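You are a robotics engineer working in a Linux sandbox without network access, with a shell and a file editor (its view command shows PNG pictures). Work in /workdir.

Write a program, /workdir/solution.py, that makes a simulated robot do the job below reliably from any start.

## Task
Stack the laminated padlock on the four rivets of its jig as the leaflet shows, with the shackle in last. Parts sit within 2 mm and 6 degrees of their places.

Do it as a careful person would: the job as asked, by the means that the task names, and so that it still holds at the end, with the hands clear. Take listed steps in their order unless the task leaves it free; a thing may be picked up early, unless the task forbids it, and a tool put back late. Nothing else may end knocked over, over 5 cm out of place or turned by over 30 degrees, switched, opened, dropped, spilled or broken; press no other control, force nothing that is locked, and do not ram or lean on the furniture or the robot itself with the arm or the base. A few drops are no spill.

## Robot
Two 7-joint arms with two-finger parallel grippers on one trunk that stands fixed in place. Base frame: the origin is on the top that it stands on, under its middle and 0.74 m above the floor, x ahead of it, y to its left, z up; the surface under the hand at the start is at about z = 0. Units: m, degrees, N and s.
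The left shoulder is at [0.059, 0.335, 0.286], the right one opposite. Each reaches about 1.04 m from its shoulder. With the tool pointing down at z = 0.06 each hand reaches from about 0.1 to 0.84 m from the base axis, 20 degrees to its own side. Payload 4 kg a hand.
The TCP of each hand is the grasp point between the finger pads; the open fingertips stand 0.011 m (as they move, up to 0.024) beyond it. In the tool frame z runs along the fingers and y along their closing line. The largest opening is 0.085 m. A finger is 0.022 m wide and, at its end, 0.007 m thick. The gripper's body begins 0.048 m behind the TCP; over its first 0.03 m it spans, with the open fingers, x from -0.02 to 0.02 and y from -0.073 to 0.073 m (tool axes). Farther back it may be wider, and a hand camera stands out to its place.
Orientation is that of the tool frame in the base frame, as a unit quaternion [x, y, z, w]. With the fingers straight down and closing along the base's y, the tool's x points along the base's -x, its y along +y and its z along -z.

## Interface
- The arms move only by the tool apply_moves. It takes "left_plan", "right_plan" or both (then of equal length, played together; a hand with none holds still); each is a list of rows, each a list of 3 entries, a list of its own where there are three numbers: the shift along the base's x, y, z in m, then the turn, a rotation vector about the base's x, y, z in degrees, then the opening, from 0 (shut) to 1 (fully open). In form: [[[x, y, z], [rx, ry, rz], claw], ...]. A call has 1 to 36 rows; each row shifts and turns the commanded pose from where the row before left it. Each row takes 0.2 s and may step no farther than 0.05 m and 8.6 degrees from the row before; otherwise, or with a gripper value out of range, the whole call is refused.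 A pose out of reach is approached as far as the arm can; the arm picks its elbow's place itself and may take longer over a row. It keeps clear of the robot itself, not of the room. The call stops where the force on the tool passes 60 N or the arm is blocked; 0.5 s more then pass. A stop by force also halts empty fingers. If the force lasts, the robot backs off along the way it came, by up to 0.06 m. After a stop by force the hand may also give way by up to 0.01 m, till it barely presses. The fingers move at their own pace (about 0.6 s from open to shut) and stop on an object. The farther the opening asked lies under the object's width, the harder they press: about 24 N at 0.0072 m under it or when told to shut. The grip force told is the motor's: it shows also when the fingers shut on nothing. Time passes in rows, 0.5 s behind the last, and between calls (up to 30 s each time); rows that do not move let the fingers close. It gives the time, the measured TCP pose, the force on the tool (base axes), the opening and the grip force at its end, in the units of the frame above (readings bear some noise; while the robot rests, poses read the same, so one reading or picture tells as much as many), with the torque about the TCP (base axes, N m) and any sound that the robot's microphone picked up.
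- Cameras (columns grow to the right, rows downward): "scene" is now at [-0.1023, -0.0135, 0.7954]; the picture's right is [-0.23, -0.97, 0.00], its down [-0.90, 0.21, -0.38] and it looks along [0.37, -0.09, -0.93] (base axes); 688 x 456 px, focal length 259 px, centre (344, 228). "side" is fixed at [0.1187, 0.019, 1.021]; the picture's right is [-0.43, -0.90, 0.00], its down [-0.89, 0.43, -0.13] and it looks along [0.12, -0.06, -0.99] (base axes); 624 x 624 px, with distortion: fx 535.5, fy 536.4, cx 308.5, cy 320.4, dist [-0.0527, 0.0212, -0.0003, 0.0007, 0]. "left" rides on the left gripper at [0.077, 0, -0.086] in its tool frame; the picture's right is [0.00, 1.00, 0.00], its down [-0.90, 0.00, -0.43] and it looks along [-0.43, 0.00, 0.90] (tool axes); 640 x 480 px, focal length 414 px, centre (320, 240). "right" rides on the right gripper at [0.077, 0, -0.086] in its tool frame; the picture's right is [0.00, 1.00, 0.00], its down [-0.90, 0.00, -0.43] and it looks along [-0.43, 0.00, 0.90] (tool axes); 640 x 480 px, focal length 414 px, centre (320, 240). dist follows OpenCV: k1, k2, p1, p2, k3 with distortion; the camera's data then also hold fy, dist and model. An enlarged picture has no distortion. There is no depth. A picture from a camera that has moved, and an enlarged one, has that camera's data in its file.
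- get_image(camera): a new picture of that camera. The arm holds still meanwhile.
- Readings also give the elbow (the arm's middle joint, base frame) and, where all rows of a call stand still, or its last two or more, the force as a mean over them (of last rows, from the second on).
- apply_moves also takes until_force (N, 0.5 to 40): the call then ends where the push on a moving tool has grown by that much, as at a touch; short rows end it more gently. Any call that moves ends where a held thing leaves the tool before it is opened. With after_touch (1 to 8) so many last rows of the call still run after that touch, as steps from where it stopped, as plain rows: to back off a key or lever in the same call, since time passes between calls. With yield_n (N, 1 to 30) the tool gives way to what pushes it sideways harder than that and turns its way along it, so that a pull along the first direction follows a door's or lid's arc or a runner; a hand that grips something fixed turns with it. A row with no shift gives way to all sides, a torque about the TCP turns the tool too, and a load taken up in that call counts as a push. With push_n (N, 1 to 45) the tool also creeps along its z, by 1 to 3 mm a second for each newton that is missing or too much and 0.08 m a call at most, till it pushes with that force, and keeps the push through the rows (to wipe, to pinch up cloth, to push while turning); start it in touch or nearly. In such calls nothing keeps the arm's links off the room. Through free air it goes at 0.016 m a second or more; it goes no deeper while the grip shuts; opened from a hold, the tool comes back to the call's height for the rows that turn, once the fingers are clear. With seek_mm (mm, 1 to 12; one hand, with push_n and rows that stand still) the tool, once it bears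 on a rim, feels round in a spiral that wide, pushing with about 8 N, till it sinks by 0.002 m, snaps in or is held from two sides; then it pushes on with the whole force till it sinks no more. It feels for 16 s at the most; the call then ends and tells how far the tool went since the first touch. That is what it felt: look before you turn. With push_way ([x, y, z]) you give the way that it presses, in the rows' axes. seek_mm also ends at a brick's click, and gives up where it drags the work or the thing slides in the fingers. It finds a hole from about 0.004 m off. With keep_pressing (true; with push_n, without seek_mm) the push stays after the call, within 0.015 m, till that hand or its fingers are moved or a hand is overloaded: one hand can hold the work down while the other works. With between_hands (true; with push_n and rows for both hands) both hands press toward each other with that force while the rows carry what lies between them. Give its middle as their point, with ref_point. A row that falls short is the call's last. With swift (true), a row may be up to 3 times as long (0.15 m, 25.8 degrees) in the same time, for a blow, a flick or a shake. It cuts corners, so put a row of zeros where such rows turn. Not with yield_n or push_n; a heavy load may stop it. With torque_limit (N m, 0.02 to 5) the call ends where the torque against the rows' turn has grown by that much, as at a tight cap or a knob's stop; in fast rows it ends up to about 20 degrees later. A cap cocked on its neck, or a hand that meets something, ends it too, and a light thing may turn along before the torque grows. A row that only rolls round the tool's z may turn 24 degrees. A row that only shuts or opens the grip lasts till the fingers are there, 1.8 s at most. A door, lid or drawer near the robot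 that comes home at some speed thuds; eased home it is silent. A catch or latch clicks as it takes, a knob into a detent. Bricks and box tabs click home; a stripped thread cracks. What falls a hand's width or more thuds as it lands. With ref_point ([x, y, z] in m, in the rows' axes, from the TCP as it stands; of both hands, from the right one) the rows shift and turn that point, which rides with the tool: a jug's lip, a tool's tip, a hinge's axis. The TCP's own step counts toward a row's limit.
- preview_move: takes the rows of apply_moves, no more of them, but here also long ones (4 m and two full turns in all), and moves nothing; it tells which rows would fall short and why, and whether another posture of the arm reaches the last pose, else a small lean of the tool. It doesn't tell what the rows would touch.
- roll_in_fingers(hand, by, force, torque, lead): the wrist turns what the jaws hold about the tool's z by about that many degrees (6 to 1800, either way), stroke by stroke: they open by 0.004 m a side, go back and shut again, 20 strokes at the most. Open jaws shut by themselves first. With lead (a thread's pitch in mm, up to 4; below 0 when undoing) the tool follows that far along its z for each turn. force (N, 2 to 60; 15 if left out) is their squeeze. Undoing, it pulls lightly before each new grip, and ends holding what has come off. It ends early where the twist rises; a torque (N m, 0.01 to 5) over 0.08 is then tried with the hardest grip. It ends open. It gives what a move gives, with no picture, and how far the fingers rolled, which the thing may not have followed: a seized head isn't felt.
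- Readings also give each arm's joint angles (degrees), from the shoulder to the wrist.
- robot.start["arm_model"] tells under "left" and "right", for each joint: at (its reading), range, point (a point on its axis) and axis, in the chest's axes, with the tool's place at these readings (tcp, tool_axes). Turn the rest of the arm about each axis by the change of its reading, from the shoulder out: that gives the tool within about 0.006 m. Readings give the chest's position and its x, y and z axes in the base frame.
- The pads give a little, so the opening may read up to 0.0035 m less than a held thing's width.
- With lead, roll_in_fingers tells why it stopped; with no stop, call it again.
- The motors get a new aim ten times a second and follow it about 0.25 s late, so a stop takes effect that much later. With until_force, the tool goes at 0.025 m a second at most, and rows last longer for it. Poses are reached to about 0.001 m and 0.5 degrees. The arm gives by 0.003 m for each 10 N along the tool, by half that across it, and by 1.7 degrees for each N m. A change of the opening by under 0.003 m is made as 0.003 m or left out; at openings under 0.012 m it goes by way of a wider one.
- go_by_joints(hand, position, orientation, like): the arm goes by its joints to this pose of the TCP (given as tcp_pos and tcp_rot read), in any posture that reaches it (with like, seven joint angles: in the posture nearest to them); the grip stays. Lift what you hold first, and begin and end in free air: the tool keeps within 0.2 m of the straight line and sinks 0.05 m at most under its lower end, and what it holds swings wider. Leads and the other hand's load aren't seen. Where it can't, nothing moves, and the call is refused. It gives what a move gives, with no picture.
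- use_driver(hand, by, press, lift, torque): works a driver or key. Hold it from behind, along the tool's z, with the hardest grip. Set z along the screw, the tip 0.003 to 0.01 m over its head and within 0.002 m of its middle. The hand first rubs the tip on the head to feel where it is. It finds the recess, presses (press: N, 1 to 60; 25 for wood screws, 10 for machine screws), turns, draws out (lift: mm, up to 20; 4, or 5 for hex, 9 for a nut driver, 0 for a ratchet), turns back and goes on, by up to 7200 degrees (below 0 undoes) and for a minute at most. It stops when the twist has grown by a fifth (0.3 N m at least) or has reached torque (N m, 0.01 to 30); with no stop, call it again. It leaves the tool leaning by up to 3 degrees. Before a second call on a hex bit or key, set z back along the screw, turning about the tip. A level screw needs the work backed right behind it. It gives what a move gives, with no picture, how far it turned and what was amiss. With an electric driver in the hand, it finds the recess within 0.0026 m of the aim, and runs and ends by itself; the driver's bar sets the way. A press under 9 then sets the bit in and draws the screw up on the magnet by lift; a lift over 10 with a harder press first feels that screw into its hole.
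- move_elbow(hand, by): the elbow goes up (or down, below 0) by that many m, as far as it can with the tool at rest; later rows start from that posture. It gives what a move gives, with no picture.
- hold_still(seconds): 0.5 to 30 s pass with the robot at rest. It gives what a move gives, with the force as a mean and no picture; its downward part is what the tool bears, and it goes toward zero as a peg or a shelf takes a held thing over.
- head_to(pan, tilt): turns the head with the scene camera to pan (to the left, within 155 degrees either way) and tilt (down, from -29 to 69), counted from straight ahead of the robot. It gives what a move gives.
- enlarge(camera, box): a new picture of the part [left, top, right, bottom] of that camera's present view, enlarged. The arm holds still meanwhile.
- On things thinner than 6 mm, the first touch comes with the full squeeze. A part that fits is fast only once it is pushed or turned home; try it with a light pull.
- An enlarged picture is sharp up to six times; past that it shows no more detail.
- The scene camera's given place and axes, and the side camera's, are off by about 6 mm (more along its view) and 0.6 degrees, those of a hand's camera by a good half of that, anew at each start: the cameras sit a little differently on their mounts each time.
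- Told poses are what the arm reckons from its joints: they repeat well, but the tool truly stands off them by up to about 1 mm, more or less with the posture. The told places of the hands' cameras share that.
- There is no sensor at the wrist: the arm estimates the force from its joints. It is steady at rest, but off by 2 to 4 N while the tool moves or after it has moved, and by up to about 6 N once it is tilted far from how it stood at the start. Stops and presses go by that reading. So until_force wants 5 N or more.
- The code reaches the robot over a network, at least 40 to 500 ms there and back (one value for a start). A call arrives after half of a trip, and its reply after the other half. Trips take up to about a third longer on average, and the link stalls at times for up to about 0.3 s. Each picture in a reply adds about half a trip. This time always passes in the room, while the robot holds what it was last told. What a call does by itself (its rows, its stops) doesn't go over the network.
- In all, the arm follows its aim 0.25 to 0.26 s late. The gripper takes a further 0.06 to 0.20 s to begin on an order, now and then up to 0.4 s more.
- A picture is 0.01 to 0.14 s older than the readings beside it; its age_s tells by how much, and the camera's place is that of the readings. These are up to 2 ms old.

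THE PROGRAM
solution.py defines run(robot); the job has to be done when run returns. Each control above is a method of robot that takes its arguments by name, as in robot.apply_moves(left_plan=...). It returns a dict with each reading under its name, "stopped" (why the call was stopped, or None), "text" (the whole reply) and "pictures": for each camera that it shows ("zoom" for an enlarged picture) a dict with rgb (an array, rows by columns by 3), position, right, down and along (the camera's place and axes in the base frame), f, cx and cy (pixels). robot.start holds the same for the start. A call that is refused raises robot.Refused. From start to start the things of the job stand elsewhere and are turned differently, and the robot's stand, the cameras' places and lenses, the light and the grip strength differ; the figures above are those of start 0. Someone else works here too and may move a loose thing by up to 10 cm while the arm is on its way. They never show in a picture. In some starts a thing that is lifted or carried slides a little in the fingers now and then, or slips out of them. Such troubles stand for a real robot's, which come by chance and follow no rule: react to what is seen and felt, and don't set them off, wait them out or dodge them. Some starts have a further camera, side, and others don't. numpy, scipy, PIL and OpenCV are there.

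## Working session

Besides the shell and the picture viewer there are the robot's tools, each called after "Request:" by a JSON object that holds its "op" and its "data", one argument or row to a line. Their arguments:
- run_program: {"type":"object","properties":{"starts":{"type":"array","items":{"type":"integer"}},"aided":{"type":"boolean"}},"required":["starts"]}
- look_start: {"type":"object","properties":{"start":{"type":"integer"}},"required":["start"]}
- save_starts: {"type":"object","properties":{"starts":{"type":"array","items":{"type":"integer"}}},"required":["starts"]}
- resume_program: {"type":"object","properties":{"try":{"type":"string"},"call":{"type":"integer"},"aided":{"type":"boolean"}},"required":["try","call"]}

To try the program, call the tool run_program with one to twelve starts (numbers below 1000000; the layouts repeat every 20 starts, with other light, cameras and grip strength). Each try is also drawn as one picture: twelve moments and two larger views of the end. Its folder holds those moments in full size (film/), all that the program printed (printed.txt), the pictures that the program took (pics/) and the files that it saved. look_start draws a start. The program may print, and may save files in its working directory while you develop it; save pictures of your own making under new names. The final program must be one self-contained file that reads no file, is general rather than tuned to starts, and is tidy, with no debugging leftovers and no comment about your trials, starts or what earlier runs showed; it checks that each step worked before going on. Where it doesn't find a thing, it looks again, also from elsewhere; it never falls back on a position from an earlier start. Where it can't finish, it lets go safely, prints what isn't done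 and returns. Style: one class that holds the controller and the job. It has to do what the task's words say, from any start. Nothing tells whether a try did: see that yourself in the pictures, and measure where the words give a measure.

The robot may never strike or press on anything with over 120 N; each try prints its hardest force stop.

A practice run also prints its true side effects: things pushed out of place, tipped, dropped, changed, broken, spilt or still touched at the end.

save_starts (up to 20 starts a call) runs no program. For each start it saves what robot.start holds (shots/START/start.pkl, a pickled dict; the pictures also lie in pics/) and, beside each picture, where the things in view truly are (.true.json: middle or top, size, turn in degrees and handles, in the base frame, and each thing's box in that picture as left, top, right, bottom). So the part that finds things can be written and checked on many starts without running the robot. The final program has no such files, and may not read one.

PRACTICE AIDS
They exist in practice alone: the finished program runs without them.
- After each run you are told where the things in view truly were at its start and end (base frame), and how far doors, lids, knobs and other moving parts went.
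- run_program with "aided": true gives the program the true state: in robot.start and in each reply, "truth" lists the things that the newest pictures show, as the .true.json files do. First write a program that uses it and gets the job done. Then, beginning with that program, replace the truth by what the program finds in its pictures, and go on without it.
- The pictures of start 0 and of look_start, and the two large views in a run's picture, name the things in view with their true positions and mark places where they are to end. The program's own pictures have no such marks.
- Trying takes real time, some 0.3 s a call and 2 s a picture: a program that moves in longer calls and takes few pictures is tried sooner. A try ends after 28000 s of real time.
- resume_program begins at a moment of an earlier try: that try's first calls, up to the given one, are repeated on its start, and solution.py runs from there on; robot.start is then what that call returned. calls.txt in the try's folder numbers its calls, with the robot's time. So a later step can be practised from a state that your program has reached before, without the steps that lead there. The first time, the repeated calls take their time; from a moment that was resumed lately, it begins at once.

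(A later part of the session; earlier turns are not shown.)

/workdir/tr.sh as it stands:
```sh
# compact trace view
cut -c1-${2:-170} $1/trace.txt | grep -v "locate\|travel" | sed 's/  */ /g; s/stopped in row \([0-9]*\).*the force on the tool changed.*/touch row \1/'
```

View /workdir/runs/002_start0/pics/001_zoom.png

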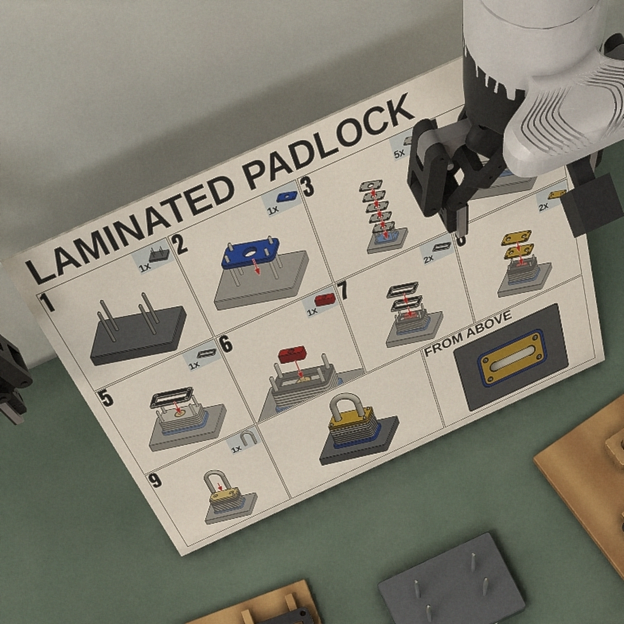

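View /workdir/runs/002_start0/pics/005_zoom.png

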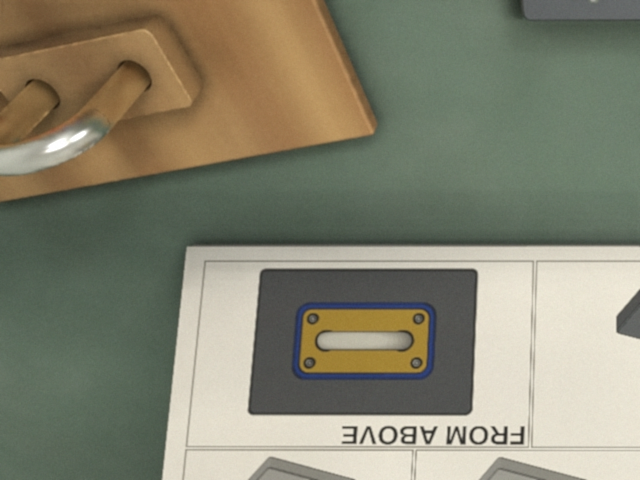

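Request:
{"op": "run_program", "data": {
  "starts": [412,413,414,415,416,417,418,419,403,406]
}}

```text
start 412: the program ran to its end; ended at 463 s after 232 calls; force stops 0; side effects: none; picture: runs/033_start412/film.png
truly, at the start (base frame, m): blue bumper middle [0.179, -0.217, 0.021], turned -93.0 degrees; silver body plate middle [0.194, 0.123, 0.019], turned -82.0 degrees; silver body plate middle [0.324, 0.236, 0.019], turned -82.0 degrees; silver body plate middle [0.168, 0.309, 0.019], turned -82.0 degrees; silver body plate middle [0.265, 0.133, 0.019], turned -82.0 degrees; silver body plate middle [0.252, 0.226, 0.019], turned -82.0 degrees; black window plate middle [0.336, 0.142, 0.019], turned -82.0 degrees; black window plate middle [0.239, 0.319, 0.019], turned -82.0 degrees; black window plate middle [0.251, -0.221, 0.019], turned -93.0 degrees; gold top plate middle [0.181, 0.216, 0.019], turned -82.0 degrees; gold top plate middle [0.311, 0.329, 0.019], turned -82.0 degrees; brass lock core middle [0.212, -0.008, 0.017], turned -36.0 degrees; red locking bar middle [0.233, -0.301, 0.015], turned -84.0 degrees; loose shackle middle [0.321, -0.26, 0.045], turned -93.0 degrees; laminated padlock leaflet middle [0.506, -0.006, 0.133], turned -88.0 degrees; rivet jig middle [0.285, -0.03, 0.034], turned -90.0 degrees
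truly, at the end (base frame, m): blue bumper middle [0.286, -0.03, 0.02], turned -90.0 degrees; silver body plate middle [0.286, -0.03, 0.025], turned -90.0 degrees; silver body plate middle [0.286, -0.03, 0.029], turned -90.0 degrees; silver body plate middle [0.286, -0.03, 0.041], turned -90.0 degrees; silver body plate middle [0.286, -0.03, 0.037], turned -90.0 degrees; silver body plate middle [0.286, -0.03, 0.033], turned -90.0 degrees; black window plate middle [0.286, -0.03, 0.053], turned -90.0 degrees; black window plate middle [0.286, -0.03, 0.045], turned -90.0 degrees; black window plate middle [0.286, -0.03, 0.049], turned -90.0 degrees; gold top plate middle [0.286, -0.03, 0.057], turned -89.0 degrees; gold top plate middle [0.286, -0.03, 0.061], turned -90.0 degrees; brass lock core middle [0.286, -0.03, 0.033], turned 27.0 degrees; red locking bar middle [0.286, -0.03, 0.049], turned -90.0 degrees; loose shackle middle [0.286, -0.03, 0.079], turned -89.0 degrees; padlock parts board middle [0.249, -0.256, 0.012], turned -93.0 degrees; plate board middle [0.252, 0.226, 0.009], turned -82.0 degrees
The padlock is stacked.

start 413: the program ran to its end; ended at 521 s after 256 calls; force stops 0; side effects: none; picture: runs/033_start413/film.png
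truly, at the start (base frame, m): blue bumper middle [0.178, -0.205, 0.021], turned -89.0 degrees; silver body plate middle [0.187, 0.113, 0.019], turned -84.0 degrees; silver body plate middle [0.32, 0.221, 0.019], turned -84.0 degrees; silver body plate middle [0.167, 0.3, 0.019], turned -84.0 degrees; silver body plate middle [0.258, 0.12, 0.019], turned -84.0 degrees; silver body plate middle [0.249, 0.214, 0.019], turned -84.0 degrees; black window plate middle [0.33, 0.128, 0.019], turned -84.0 degrees; black window plate middle [0.239, 0.307, 0.019], turned -84.0 degrees; black window plate middle [0.25, -0.204, 0.019], turned -89.0 degrees; gold top plate middle [0.177, 0.206, 0.019], turned -84.0 degrees; gold top plate middle [0.311, 0.315, 0.019], turned -84.0 degrees; brass lock core middle [0.356, -0.103, 0.017], turned -93.0 degrees; red locking bar middle [0.271, -0.297, 0.015], turned 46.0 degrees; loose shackle middle [0.323, -0.239, 0.045], turned -89.0 degrees; laminated padlock leaflet middle [0.511, 0.004, 0.133], turned -95.0 degrees; rivet jig middle [0.285, -0.03, 0.034], turned -90.0 degrees
truly, at the end (base frame, m): blue bumper middle [0.285, -0.031, 0.02], turned -90.0 degrees; silver body plate middle [0.285, -0.031, 0.037], turned -90.0 degrees; silver body plate middle [0.285, -0.031, 0.029], turned -91.0 degrees; silver body plate middle [0.285, -0.031, 0.041], turned -90.0 degrees; silver body plate middle [0.285, -0.031, 0.033], turned -91.0 degrees; silver body plate middle [0.285, -0.031, 0.025], turned -90.0 degrees; black window plate middle [0.285, -0.031, 0.053], turned -90.0 degrees; black window plate middle [0.285, -0.031, 0.045], turned -90.0 degrees; black window plate middle [0.285, -0.031, 0.049], turned -90.0 degrees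; gold top plate middle [0.285, -0.031, 0.057], turned -90.0 degrees; gold top plate middle [0.285, -0.031, 0.061], turned -90.0 degrees; brass lock core middle [0.285, -0.031, 0.033], turned -34.0 degrees; red locking bar middle [0.285, -0.031, 0.049], turned 90.0 degrees; loose shackle middle [0.286, -0.03, 0.079], turned -90.0 degrees; padlock parts board middle [0.251, -0.24, 0.012], turned -89.0 degrees; plate board middle [0.249, 0.214, 0.009], turned -84.0 degrees
retry bumper 16; The padlock is stacked.

start 414: the program ran to its end; ended at 446 s after 225 calls; force stops 0; side effects: none; picture: runs/033_start414/film.png
truly, at the start (base frame, m): blue bumper middle [0.185, -0.205, 0.021], turned -87.0 degrees; silver body plate middle [0.177, 0.092, 0.019], turned -94.0 degrees; silver body plate middle [0.328, 0.175, 0.019], turned -94.0 degrees; silver body plate middle [0.191, 0.279, 0.019], turned -94.0 degrees; silver body plate middle [0.249, 0.087, 0.019], turned -94.0 degrees; silver body plate middle [0.256, 0.18, 0.019], turned -94.0 degrees; black window plate middle [0.321, 0.081, 0.019], turned -94.0 degrees; black window plate middle [0.263, 0.274, 0.019], turned -94.0 degrees; black window plate middle [0.257, -0.201, 0.019], turned -87.0 degrees; gold top plate middle [0.184, 0.186, 0.019], turned -94.0 degrees; gold top plate middle [0.335, 0.269, 0.019], turned -94.0 degrees; brass lock core middle [0.4, -0.111, 0.017], turned -164.0 degrees; red locking bar middle [0.309, -0.284, 0.015], turned 95.0 degrees; loose shackle middle [0.331, -0.233, 0.045], turned -87.0 degrees; laminated padlock leaflet middle [0.531, -0.047, 0.133], turned -91.0 degrees; plate board middle [0.256, 0.18, 0.009], turned -94.0 degrees
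truly, at the end (base frame, m): blue bumper middle [0.286, -0.03, 0.02], turned -90.0 degrees; silver body plate middle [0.286, -0.03, 0.037], turned -90.0 degrees; silver body plate middle [0.286, -0.029, 0.025], turned -90.0 degrees; silver body plate middle [0.286, -0.029, 0.033], turned -90.0 degrees; silver body plate middle [0.286, -0.029, 0.029], turned -90.0 degrees; silver body plate middle [0.286, -0.029, 0.041], turned -90.0 degrees; black window plate middle [0.286, -0.029, 0.045], turned -90.0 degrees; black window plate middle [0.286, -0.029, 0.053], turned -91.0 degrees; black window plate middle [0.286, -0.03, 0.049], turned -90.0 degrees; gold top plate middle [0.286, -0.029, 0.057], turned -90.0 degrees; gold top plate middle [0.286, -0.029, 0.061], turned -90.0 degrees; brass lock core middle [0.286, -0.03, 0.033], turned 125.0 degrees; red locking bar middle [0.286, -0.03, 0.049], turned 89.0 degrees; loose shackle middle [0.287, -0.029, 0.079], turned -90.0 degrees; padlock parts board middle [0.259, -0.237, 0.012], turned -87.0 degrees; plate board middle [0.256, 0.18, 0.009], turned -94.0 degrees
The padlock is stacked.

start 415: the program ran to its end; ended at 575 s after 300 calls; force stops 0; side effects: none; picture: runs/033_start415/film.png
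truly, at the start (base frame, m): blue bumper middle [0.222, -0.253, 0.021], turned -86.0 degrees; silver body plate middle [0.214, 0.088, 0.019], turned -99.0 degrees; silver body plate middle [0.37, 0.159, 0.019], turned -99.0 degrees; silver body plate middle [0.242, 0.274, 0.019], turned -99.0 degrees; silver body plate middle [0.285, 0.077, 0.019], turned -99.0 degrees; silver body plate middle [0.299, 0.17, 0.019], turned -99.0 degrees; black window plate middle [0.356, 0.066, 0.019], turned -99.0 degrees; black window plate middle [0.313, 0.263, 0.019], turned -99.0 degrees; black window plate middle [0.294, -0.249, 0.019], turned -86.0 degrees; gold top plate middle [0.228, 0.181, 0.019], turned -99.0 degrees; gold top plate middle [0.384, 0.252, 0.019], turned -99.0 degrees; brass lock core middle [0.541, -0.374, 0.017], turned 41.0 degrees; red locking bar middle [0.305, -0.305, 0.015], turned -1.0 degrees; loose shackle middle [0.368, -0.28, 0.045], turned -86.0 degrees; laminated padlock leaflet middle [0.555, -0.09, 0.133], turned -90.0 degrees; plate board middle [0.299, 0.17, 0.009], turned -99.0 degrees
truly, at the end (base frame, m): blue bumper middle [0.336, -0.08, 0.02], turned -90.0 degrees; silver body plate middle [0.336, -0.079, 0.033], turned -91.0 degrees; silver body plate middle [0.336, -0.08, 0.025], turned -91.0 degrees; silver body plate middle [0.336, -0.08, 0.041], turned -91.0 degrees; silver body plate middle [0.336, -0.079, 0.029], turned -91.0 degrees; silver body plate middle [0.336, -0.08, 0.037], turned -91.0 degrees; black window plate middle [0.336, -0.08, 0.045], turned -90.0 degrees; black window plate middle [0.336, -0.08, 0.053], turned -90.0 degrees; black window plate middle [0.336, -0.08, 0.049], turned -90.0 degrees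; gold top plate middle [0.336, -0.08, 0.061], turned -90.0 degrees; gold top plate middle [0.336, -0.08, 0.057], turned -91.0 degrees; red locking bar middle [0.336, -0.08, 0.049], turned -91.0 degrees; loose shackle middle [0.336, -0.08, 0.079], turned -91.0 degrees; padlock parts board middle [0.296, -0.285, 0.012], turned -86.0 degrees; safe lock cover middle [0.265, 0.44, -0.161], turned -90.0 degrees; safe lock plate middle [0.265, 0.44, -0.169], turned -90.0 degrees
retry bar 43; retry bar 43; retry bar 43; retry bar 43; LOST top plate after 4.2s, moved [ -11.5 -230.2  112.9], to jig [ 36.6 101.9 144.1]
retry top plate 55; The padlock is stacked.

start 416: the program ran to its end; ended at 427 s after 231 calls; force stops 0; side effects: none; picture: runs/033_start416/film.png
truly, at the start (base frame, m): blue bumper middle [0.187, -0.213, 0.021], turned -88.0 degrees; silver body plate middle [0.183, 0.104, 0.019], turned -95.0 degrees; silver body plate middle [0.335, 0.185, 0.019], turned -95.0 degrees; silver body plate middle [0.2, 0.291, 0.019], turned -95.0 degrees; silver body plate middle [0.254, 0.098, 0.019], turned -95.0 degrees; silver body plate middle [0.263, 0.191, 0.019], turned -95.0 degrees; black window plate middle [0.326, 0.091, 0.019], turned -95.0 degrees; black window plate middle [0.272, 0.285, 0.019], turned -95.0 degrees; black window plate middle [0.259, -0.21, 0.019], turned -88.0 degrees; gold top plate middle [0.191, 0.198, 0.019], turned -95.0 degrees; gold top plate middle [0.343, 0.278, 0.019], turned -95.0 degrees; brass lock core middle [0.37, -0.188, 0.026], turned 151.0 degrees; red locking bar middle [0.263, -0.298, 0.015], turned -88.0 degrees; loose shackle middle [0.333, -0.243, 0.045], turned -88.0 degrees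; laminated padlock leaflet middle [0.514, -0.046, 0.133], turned -89.0 degrees; plate board middle [0.263, 0.191, 0.009], turned -95.0 degrees
truly, at the end (base frame, m): blue bumper middle [0.286, -0.03, 0.02], turned -90.0 degrees; silver body plate middle [0.286, -0.03, 0.041], turned -90.0 degrees; silver body plate middle [0.286, -0.03, 0.025], turned -90.0 degrees; silver body plate middle [0.286, -0.03, 0.037], turned -90.0 degrees; silver body plate middle [0.286, -0.03, 0.029], turned -90.0 degrees; silver body plate middle [0.286, -0.03, 0.033], turned -91.0 degrees; black window plate middle [0.286, -0.03, 0.045], turned -90.0 degrees; black window plate middle [0.286, -0.03, 0.053], turned -91.0 degrees; black window plate middle [0.286, -0.03, 0.049], turned -90.0 degrees; gold top plate middle [0.286, -0.03, 0.061], turned -90.0 degrees; gold top plate middle [0.286, -0.029, 0.057], turned -91.0 degrees; brass lock core middle [0.286, -0.03, 0.033], turned -152.0 degrees; red locking bar middle [0.286, -0.03, 0.049], turned -90.0 degrees; loose shackle middle [0.286, -0.029, 0.079], turned -91.0 degrees; padlock parts board middle [0.26, -0.246, 0.012], turned -88.0 degrees; plate board middle [0.263, 0.191, 0.009], turned -95.0 degrees
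The padlock is stacked.

start 417: the program ran to its end; ended at 443 s after 222 calls; force stops 0; side effects: none; picture: runs/033_start417/film.png
truly, at the start (base frame, m): blue bumper middle [0.285, -0.223, 0.021], turned -88.0 degrees; silver body plate middle [0.274, 0.084, 0.019], turned -91.0 degrees; silver body plate middle [0.42, 0.176, 0.019], turned -91.0 degrees; silver body plate middle [0.277, 0.272, 0.019], turned -91.0 degrees; silver body plate middle [0.346, 0.083, 0.019], turned -91.0 degrees; silver body plate middle [0.348, 0.177, 0.019], turned -91.0 degrees; black window plate middle [0.418, 0.082, 0.019], turned -91.0 degrees; black window plate middle [0.349, 0.271, 0.019], turned -91.0 degrees; black window plate middle [0.357, -0.221, 0.019], turned -88.0 degrees; gold top plate middle [0.276, 0.178, 0.019], turned -91.0 degrees; gold top plate middle [0.421, 0.27, 0.019], turned -91.0 degrees; brass lock core middle [0.414, -0.124, 0.017], turned 102.0 degrees; red locking bar middle [0.354, -0.292, 0.015], turned -124.0 degrees; loose shackle middle [0.43, -0.255, 0.045], turned -88.0 degrees; laminated padlock leaflet middle [0.615, 0.005, 0.133], turned -85.0 degrees; plate board middle [0.348, 0.177, 0.009], turned -91.0 degrees
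truly, at the end (base frame, m): blue bumper middle [0.385, -0.03, 0.02], turned -90.0 degrees; silver body plate middle [0.385, -0.03, 0.037], turned -90.0 degrees; silver body plate middle [0.386, -0.03, 0.029], turned -90.0 degrees; silver body plate middle [0.385, -0.03, 0.041], turned -90.0 degrees; silver body plate middle [0.385, -0.03, 0.025], turned -90.0 degrees; silver body plate middle [0.385, -0.03, 0.033], turned -90.0 degrees; black window plate middle [0.386, -0.03, 0.049], turned -90.0 degrees; black window plate middle [0.386, -0.03, 0.045], turned -90.0 degrees; black window plate middle [0.385, -0.03, 0.053], turned -90.0 degrees; gold top plate middle [0.386, -0.03, 0.061], turned -90.0 degrees; gold top plate middle [0.385, -0.03, 0.057], turned -89.0 degrees; brass lock core middle [0.385, -0.03, 0.033], turned -168.0 degrees; red locking bar middle [0.385, -0.031, 0.049], turned -90.0 degrees; loose shackle middle [0.386, -0.03, 0.079], turned -89.0 degrees; padlock parts board middle [0.358, -0.257, 0.012], turned -88.0 degrees; plate board middle [0.348, 0.177, 0.009], turned -91.0 degrees
The padlock is stacked.

start 418: the program ran to its end; ended at 417 s after 236 calls; force stops 0; side effects: none; picture: runs/033_start418/film.png
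truly, at the start (base frame, m): blue bumper middle [0.182, -0.314, 0.021], turned -88.0 degrees; silver body plate middle [0.167, 0.011, 0.019], turned -99.0 degrees; silver body plate middle [0.325, 0.08, 0.019], turned -99.0 degrees; silver body plate middle [0.198, 0.196, 0.019], turned -99.0 degrees; silver body plate middle [0.239, -0.001, 0.019], turned -99.0 degrees; silver body plate middle [0.254, 0.092, 0.019], turned -99.0 degrees; black window plate middle [0.31, -0.012, 0.019], turned -99.0 degrees; black window plate middle [0.269, 0.185, 0.019], turned -99.0 degrees; black window plate middle [0.254, -0.311, 0.019], turned -88.0 degrees; gold top plate middle [0.182, 0.103, 0.019], turned -99.0 degrees; gold top plate middle [0.34, 0.173, 0.019], turned -99.0 degrees; brass lock core middle [0.436, -0.43, 0.017], turned 130.0 degrees; red locking bar middle [0.257, -0.398, 0.015], turned -88.0 degrees; loose shackle middle [0.327, -0.343, 0.045], turned -88.0 degrees; laminated padlock leaflet middle [0.521, -0.131, 0.133], turned -88.0 degrees; padlock parts board middle [0.255, -0.346, 0.012], turned -88.0 degrees
truly, at the end (base frame, m): blue bumper middle [0.286, -0.13, 0.02], turned -90.0 degrees; silver body plate middle [0.286, -0.13, 0.033], turned -90.0 degrees; silver body plate middle [0.286, -0.13, 0.029], turned -90.0 degrees; silver body plate middle [0.286, -0.13, 0.041], turned -90.0 degrees; silver body plate middle [0.286, -0.13, 0.025], turned -90.0 degrees; silver body plate middle [0.286, -0.13, 0.037], turned -89.0 degrees; black window plate middle [0.286, -0.13, 0.045], turned -90.0 degrees; black window plate middle [0.286, -0.13, 0.053], turned -90.0 degrees; black window plate middle [0.286, -0.13, 0.049], turned -90.0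 degrees; gold top plate middle [0.286, -0.13, 0.061], turned -90.0 degrees; gold top plate middle [0.286, -0.13, 0.057], turned -90.0 degrees; brass lock core middle [0.286, -0.13, 0.033], turned -169.0 degrees; red locking bar middle [0.286, -0.13, 0.049], turned -90.0 degrees; loose shackle middle [0.286, -0.13, 0.079], turned -90.0 degrees; padlock parts board middle [0.255, -0.346, 0.012], turned -88.0 degrees
The padlock is stacked.

start 419: the program ran to its end; ended at 645 s after 330 calls; force stops 0; side effects: none; picture: runs/033_start419/film.png
truly, at the start (base frame, m): blue bumper middle [0.182, -0.19, 0.021], turned -96.0 degrees; silver body plate middle [0.182, 0.12, 0.019], turned -92.0 degrees; silver body plate middle [0.329, 0.21, 0.019], turned -92.0 degrees; silver body plate middle [0.188, 0.308, 0.019], turned -92.0 degrees; silver body plate middle [0.254, 0.118, 0.019], turned -92.0 degrees; silver body plate middle [0.257, 0.212, 0.019], turned -92.0 degrees; black window plate middle [0.326, 0.116, 0.019], turned -92.0 degrees; black window plate middle [0.259, 0.306, 0.019], turned -92.0 degrees; black window plate middle [0.254, -0.197, 0.019], turned -96.0 degrees; gold top plate middle [0.185, 0.214, 0.019], turned -92.0 degrees; gold top plate middle [0.331, 0.304, 0.019], turned -92.0 degrees; brass lock core middle [0.34, -0.358, 0.008], turned -8.0 degrees; red locking bar middle [0.245, -0.285, 0.015], turned -96.0 degrees; loose shackle middle [0.322, -0.24, 0.045], turned -96.0 degrees; laminated padlock leaflet middle [0.52, -0.035, 0.133], turned -92.0 degrees; rivet jig middle [0.285, -0.03, 0.034], turned -90.0 degrees
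truly, at the end (base frame, m): blue bumper middle [0.286, -0.03, 0.02], turned -90.0 degrees; silver body plate middle [0.286, -0.03, 0.029], turned -90.0 degrees; silver body plate middle [0.286, -0.03, 0.033], turned -90.0 degrees; silver body plate middle [0.286, -0.03, 0.037], turned -90.0 degrees; silver body plate middle [0.286, -0.03, 0.025], turned -90.0 degrees; silver body plate middle [0.286, -0.03, 0.041], turned -90.0 degrees; black window plate middle [0.286, -0.03, 0.049], turned -90.0 degrees; black window plate middle [0.286, -0.03, 0.053], turned -90.0 degrees; black window plate middle [0.286, -0.03, 0.045], turned -90.0 degrees; gold top plate middle [0.286, -0.03, 0.057], turned -90.0 degrees; gold top plate middle [0.286, -0.03, 0.061], turned -90.0 degrees; brass lock core middle [0.286, -0.03, 0.033], turned -34.0 degrees; red locking bar middle [0.286, -0.031, 0.049], turned -90.0 degrees; loose shackle middle [0.287, -0.031, 0.079], turned -90.0 degrees; padlock parts board middle [0.25, -0.233, 0.012], turned -96.0 degrees; plate board middle [0.257, 0.211, 0.009], turned -91.0 degrees
retry core 16; retry core 16; retry core 16; retry core 16; LOST window plate after 1.4s, moved [-0.6  0.3 19.4], to jig [ 39.2 145.2  51.4]
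retry window plate 47; LOST window plate after 3.2s, moved [ -8.5 -53.8 114. ], to jig [ 29.8  90.9 145.9]
retry window plate 47; LOST top plate after 1.4s, moved [ 0.4  0.4 20.1], to jig [-100.   243.    51.3]
retry top plate 55; The padlock is stacked.

start 403: the program ran to its end; ended at 431 s after 239 calls; force stops 0; side effects: none; picture: runs/033_start403/film.png
truly, at the start (base frame, m): blue bumper middle [0.182, -0.236, 0.021], turned -77.0 degrees; silver body plate middle [0.167, 0.155, 0.019], turned -99.0 degrees; silver body plate middle [0.324, 0.226, 0.019], turned -99.0 degrees; silver body plate middle [0.197, 0.341, 0.019], turned -99.0 degrees; silver body plate middle [0.239, 0.144, 0.019], turned -99.0 degrees; silver body plate middle [0.253, 0.237, 0.019], turned -99.0 degrees; black window plate middle [0.31, 0.133, 0.019], turned -99.0 degrees; black window plate middle [0.268, 0.33, 0.019], turned -99.0 degrees; black window plate middle [0.252, -0.22, 0.019], turned -78.0 degrees; gold top plate middle [0.182, 0.248, 0.019], turned -99.0 degrees; gold top plate middle [0.339, 0.319, 0.019], turned -99.0 degrees; brass lock core middle [0.153, -0.081, 0.017], turned -12.0 degrees; red locking bar middle [0.258, -0.299, 0.015], turned -68.0 degrees; loose shackle middle [0.33, -0.239, 0.045], turned -77.0 degrees; laminated padlock leaflet middle [0.53, -0.062, 0.133], turned -89.0 degrees; rivet jig middle [0.285, -0.03, 0.034], turned -90.0 degrees
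truly, at the end (base frame, m): blue bumper middle [0.286, -0.03, 0.02], turned -90.0 degrees; silver body plate middle [0.286, -0.03, 0.029], turned -90.0 degrees; silver body plate middle [0.286, -0.031, 0.041], turned -90.0 degrees; silver body plate middle [0.286, -0.031, 0.037], turned -90.0 degrees; silver body plate middle [0.286, -0.03, 0.025], turned -90.0 degrees; silver body plate middle [0.286, -0.03, 0.033], turned -90.0 degrees; black window plate middle [0.286, -0.03, 0.049], turned -90.0 degrees; black window plate middle [0.286, -0.03, 0.053], turned -90.0 degrees; black window plate middle [0.286, -0.03, 0.045], turned -90.0 degrees; gold top plate middle [0.286, -0.03, 0.057], turned -90.0 degrees; gold top plate middle [0.286, -0.031, 0.061], turned -90.0 degrees; brass lock core middle [0.286, -0.031, 0.033], turned -32.0 degrees; red locking bar middle [0.286, -0.031, 0.049], turned -90.0 degrees; loose shackle middle [0.286, -0.031, 0.079], turned -90.0 degrees; padlock parts board middle [0.26, -0.255, 0.012], turned -77.0 degrees; plate board middle [0.253, 0.237, 0.009], turned -99.0 degrees
retry body plate 35; The padlock is stacked.

start 406: the program ran to its end; ended at 394 s after 230 calls; force stops 0; side effects: none; picture: runs/033_start406/film.png
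truly, at the start (base frame, m): blue bumper middle [0.291, -0.223, 0.021], turned -93.0 degrees; silver body plate middle [0.294, 0.129, 0.019], turned -78.0 degrees; silver body plate middle [0.415, 0.251, 0.019], turned -78.0 degrees; silver body plate middle [0.255, 0.313, 0.019], turned -78.0 degrees; silver body plate middle [0.364, 0.144, 0.019], turned -78.0 degrees; silver body plate middle [0.345, 0.236, 0.019], turned -78.0 degrees; black window plate middle [0.435, 0.159, 0.019], turned -78.0 degrees; black window plate middle [0.325, 0.328, 0.019], turned -78.0 degrees; black window plate middle [0.363, -0.227, 0.019], turned -93.0 degrees; gold top plate middle [0.275, 0.221, 0.019], turned -78.0 degrees; gold top plate middle [0.396, 0.343, 0.019], turned -78.0 degrees; brass lock core middle [0.249, -0.078, 0.017], turned -32.0 degrees; red locking bar middle [0.39, -0.297, 0.015], turned -135.0 degrees; loose shackle middle [0.433, -0.266, 0.045], turned -93.0 degrees; rivet jig middle [0.385, -0.03, 0.034], turned -90.0 degrees; plate board middle [0.345, 0.236, 0.009], turned -78.0 degrees
truly, at the end (base frame, m): blue bumper middle [0.386, -0.03, 0.02], turned -90.0 degrees; silver body plate middle [0.386, -0.03, 0.037], turned -90.0 degrees; silver body plate middle [0.386, -0.03, 0.041], turned -90.0 degrees; silver body plate middle [0.386, -0.03, 0.029], turned -90.0 degrees; silver body plate middle [0.386, -0.03, 0.025], turned -90.0 degrees; silver body plate middle [0.386, -0.03, 0.033], turned -90.0 degrees; black window plate middle [0.386, -0.03, 0.045], turned -90.0 degrees; black window plate middle [0.386, -0.03, 0.049], turned -90.0 degrees; black window plate middle [0.386, -0.03, 0.053], turned -90.0 degrees; gold top plate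 middle [0.386, -0.03, 0.057], turned -90.0 degrees; gold top plate middle [0.386, -0.03, 0.061], turned -90.0 degrees; brass lock core middle [0.386, -0.03, 0.033], turned -95.0 degrees; red locking bar middle [0.386, -0.031, 0.049], turned -90.0 degrees; loose shackle middle [0.386, -0.03, 0.079], turned -90.0 degrees; padlock parts board middle [0.361, -0.262, 0.012], turned -93.0 degrees; plate board middle [0.345, 0.236, 0.009], turned -78.0 degrees
The padlock is stacked.
```

```bash
cd /workdir && sh tr.sh runs/033_start415 190 | awk '/ADD body plate 39/{f=1} f{print} /ADD window plate 47 True/{exit}' | grep -v "^ *scan" | cut -c1-190
```

```text
ADD body plate 39 True t=202.1 cpu=18
 recognise p49 core 0.88 [ 540.8 -374.3 -0. 0. -0. -0. ]
 plan core [ 540.8 -374.3 -0. ] right (0, 0, 23) [-0.9 -0.5 -0. ] w16 t0 cost 1.6 final True yaw -240>-271 ok True
 recognise p50 core 0.90 [ 540.1 -373.4 0. 0. -0. -0. ]
 move right t=233.8 ok [-0. -0.4 -0.3 0.2 0. -0.1] F [0.7, -0.3, 0.7] w 27.4 
 squeeze t=235.4 w 15.5 force 26.8
 pick [ -0.2 0. 43.4 -60.1 0. 179.8] w 15.5 jig [334. -79.9 -0.7 89.4 0. 0. ]
 ELBOW right [24.0, 48.3, 48.5, 98.9, -44.0, 53.9, -17.4] [0.3529, -0.208, 0.562] > [-0.6, 40.3, 7.5, 97.9, -7.5, 42.4, -48.2] [0.3331, -0.3379, 0.606] None clock: 239.0 | left_tcp_pos:
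 measure [ 0.4 -0.4 41.7 -60.1 0.8 -179.4] w 15.5 jig [335.3 -79.5 -0. 89.9 0. 0. ]
 move right t=248.8 ok [ 0.3 0.2 2.2 0.1 -0.1 0.1] F [-2.1, 0.3, 5.7] w 15.5 
 lower True
 confirm True
 insert None
ADD core 16 True t=252.3 cpu=21
 plan window plate [357.7 65.7 17. ] right (0, 0, 2) [-1 0 0] w64 t0 cost 0.7 final True yaw -189>-180 ok True
 recognise p53 window plate 0.87 [355.4 66.5 17.1 81.5 -0. 0. ]
 move right t=263.0 ok [ 0.3 -0.4 -0.3 0.2 -0.4 -0.1] F [0.1, 0.4, 1.1] w 75.6 
 squeeze t=264.4 w 64.1 force 26.7
 pick [ -0.4 0. 14.2 -90.1 -0.3 -179.7] w 64.1 jig [335.6 -79.3 0. 89.8 0. 0. ]
 measure [ -1.1 -0. 14.3 -89.9 -0.4 -179.2] w 64.1 jig [335.3 -79.5 0.2 89.5 0. 0. ]
 move right t=272.8 ok [-0.3 0.1 1.5 -0. 0.2 -0.1] F [-1.3, -1.3, 4.2] w 64.1 
 lower True
 confirm True
 insert None
ADD window plate 43 True t=275.9 cpu=22
 plan bar [ 306.6 -302.6 11.2] right (0, 0, 8.5) [-1 0 0] w27 t32 cost 28.0 final False yaw -273>-180 ok True
 recognise p56 bar 0.76 [ 304.9 -298.5 14.9 -1.4 -0.1 95.2]
 move right t=287.6 ok [0.1 0.1 0.8 0.2 0.2 0.1] F [0.7, 0.6, 0.1] w 37.4 
 squeeze t=289.2 w 26.6 force 28.6
 pick [ -9. -0. 29.1 -90. 0.2 -117. ] w 26.6 jig [335.1 -79.3 0.3 89.4 0. 0. ]
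 move right t=303.1 SHORT [0.9 0.2 5.1 0.3 0.7 0.1] F [-0.6, 1.4, 3.0] w 26.6 touch row 12
 move right t=304.6 SHORT [ 0.7 0. 5.7 -0. 0.3 0.2] F [-0.9, 1.6, 2.9] w 26.6 touch row 4
 set_down None
ADD bar 43 False t=307.3 cpu=23
 plan bar [479.5 180.5 0. ] right (0, 0, 8.5) [ 0 -1 0] w11 t0 cost 0.8 final True yaw -90>-91 ok True
 recognise p57 bar 0.60 [478. 185.3 9. 88.1 -0. -0. ]
 move right t=318.8 ok [ 0.4 0.4 0.2 0.2 -0. 0.1] F [0.2, 0.2, 1.4] w 21.6 
 squeeze t=320.3 w 0.0 force 26.4
 pick None w 22.0 jig [335.1 -79.3 0.3 89.4 0. 0. ]
 ELBOW right [34.7, 69.9, -55.7, 46.9, 51.6, 81.2, 16.0] [0.388, -0.113, 0.436] > [46.5, 61.2, -12.5, 47.8, 11.5, 71.9, 32.1] [0.317, -0.067, 0.489] None clock: 327.0 | left_tcp_pos: [0
 recognise p59 bar 0.88 [471.8 179.7 5.5 88.1 0. 90. ]
ADD bar 43 False t=329.4 cpu=24
 plan bar [471.8 179.7 5.5] right (0, 0, 6) [0 0 1] w12 t0 cost 47.3 final False yaw -92>-182 ok True
 ELBOW right [24.2, 52.4, -33.0, 52.5, 1.3, 73.1, 75.3] [0.365, -0.2001, 0.545] > [33.9, 49.0, -6.6, 53.0, -20.8, 75.3, 86.7] [0.3259, -0.1581, 0.5619] None clock: 336.6 | left_tcp_pos:
 recognise p60 bar 0.85 [471.5 179.8 5.5 88.1 0. 90. ]
 move right t=343.9 ok [-0.3 -0.2 0.1 0. 0.2 0.1] F [-1.0, -0.9, 1.5] w 22.7 
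 squeeze t=345.3 w 11.5 force 31.4
 pick [ 0.2 -6. 19.4 0.1 0. -90.2] w 11.5 jig [335.1 -79.3 0.3 89.4 0. 0. ]
 move right t=354.6 ok [-0.3 0.8 1.3 0.1 -0.1 0. ] F [0.7, -0.4, 3.0] w 11.5 
 set_down None
ADD bar 43 False t=357.5 cpu=27
 plan bar [239.7 -73. 5.5] left (0, 0, 8.5) [-1 0 0] w27 t32 cost 29.6 final False yaw 88>-0 ok True
 recognise p61 bar 0.96 [241.2 -72.9 5.5 -1.8 0. 90. ]
 move left t=376.7 ok [-0.1 -0.4 -0.1 0. 0. 0.1] F [-0.8, -2.3, 1.1] w 38.2 
 squeeze t=378.2 w 26.6 force 28.5
 pick [ -8.7 -0. 29.9 -90. 0. -122. ] w 26.6 jig [335.1 -79.3 0.3 89.4 0. 0. ]
 move left t=389.8 ok [-0. 0.3 1.1 -0.3 0. 0.3] F [-2.5, -1.8, 4.8] w 26.6 
 set_down None
ADD bar 43 False t=392.6 cpu=27
 plan bar [ 169. -143.5 0. ] left (0, 0, 8.5) [ 0 -1 0] w11 t0 cost 4.8 final True yaw 90>89 ok True
 ELBOW left [32.2, 78.7, -40.3, 57.8, -5.8, 86.3, 125.9] [0.4119, 0.117, 0.372] > [42.4, 73.0, -12.4, 58.4, -29.4, 91.2, 140.4] [0.361, 0.0631, 0.41] None clock: 396.1 | left_tcp_pos: [
 recognise p62 bar 0.95 [ 167.8 -143. -0. -90. -0. 0. ]
 move left t=405.3 ok [ 0.4 -0.4 0.1 -0.2 -0.1 -0. ] F [-0.3, -3.5, 1.0] w 21.6 
 squeeze t=406.9 w 10.8 force 32.8
 pick [ -0.5 0. 29.9 -0. -0.2 179.9] w 10.8 jig [335.1 -79.3 0.3 89.4 0. 0. ]
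 measure [ -0.7 0.1 30.7 0. -0.3 179.8] w 10.8 jig [336.7 -79.7 -0. 89.3 0. 0. ]
 move left t=415.0 ok [ 0.2 -0.7 2.5 0.3 -0.2 0. ] F [0.4, -1.8, 4.2] w 10.8 
 lower True
 confirm True
 insert None
ADD bar 43 True t=417.7 cpu=28
 plan window plate [ 295.3 -249.2 17.2] left (0, 0, 2) [1 0 0] w64 t0 cost 0.8 final True yaw 4>-1 ok True
 recognise p65 window plate 0.91 [ 294.9 -249.6 17.1 93.5 0. -0. ]
 move left t=428.1 ok [-0.1 -0. -0.1 0.1 0.1 0. ] F [-1.0, -2.7, 2.1] w 75.2 
 squeeze t=429.6 w 64.1 force 28.0
 pick [ -0.2 -0. 14.4 90. -0.1 179.9] w 64.1 jig [336.6 -79.8 -0. 89.2 0. 0. ]
 measure [ -0.3 -0.1 15.4 89.9 -1. 179.6] w 64.1 jig [337.2 -80.6 0.3 89.7 0. 0. ]
 move left t=437.7 ok [ 0. -0.1 1.3 -0.3 -0. -0.1] F [-0.8, -1.9, 2.3] w 64.1 
 lower True
 confirm True
 insert None
ADD window plate 47 True t=440.2 cpu=29
```

View /workdir/runs/033_start415/film.png

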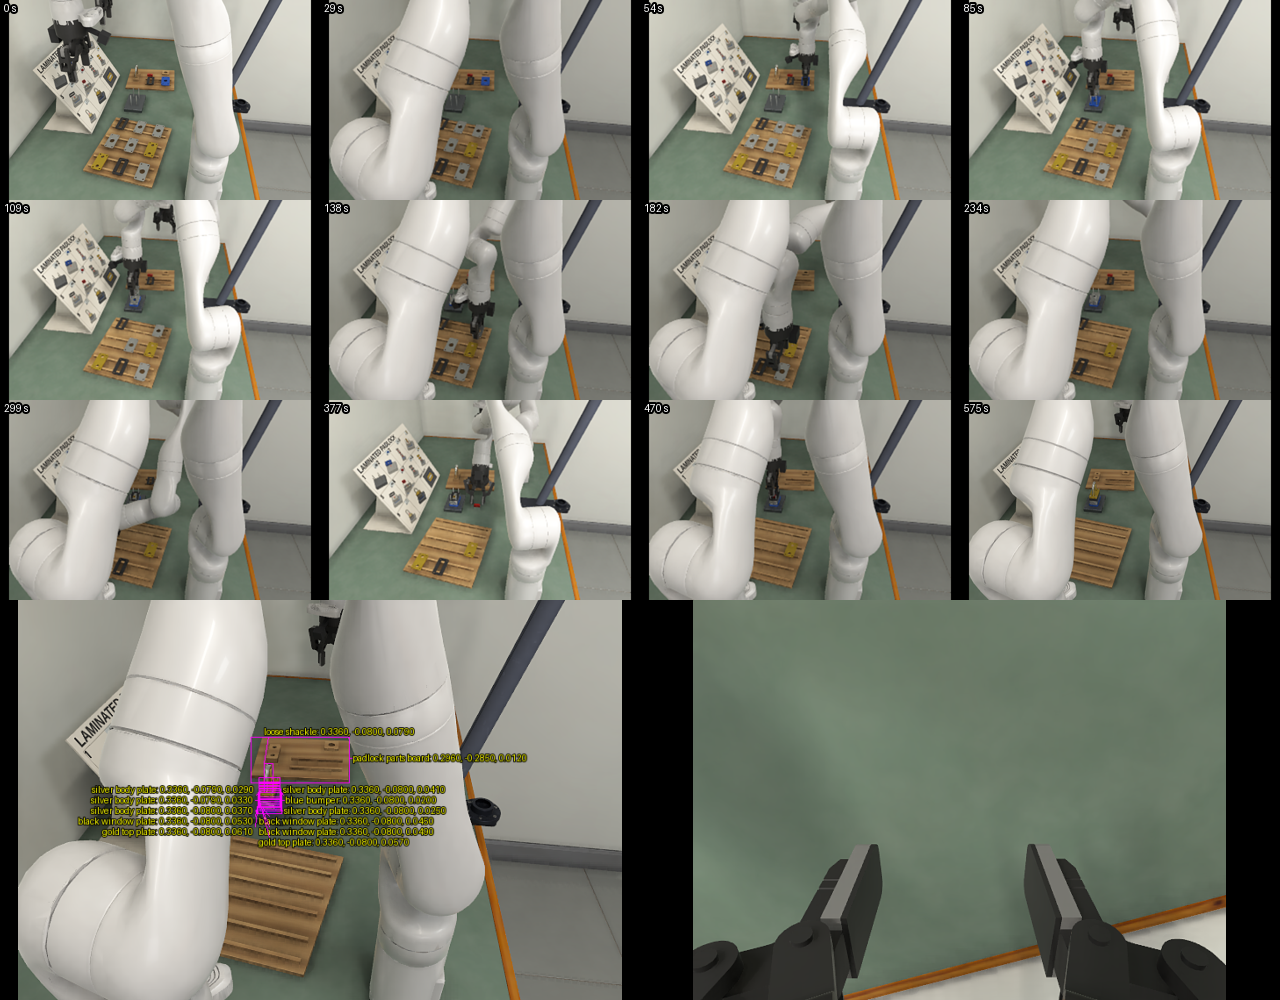

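```bash
cd /workdir && cp src/main.py src/main_ctx7b.py && cat src/main.py src/dev.py src/inject.py > solution.py && python3 -m py_compile solution.py
```

```text
(no output)
```

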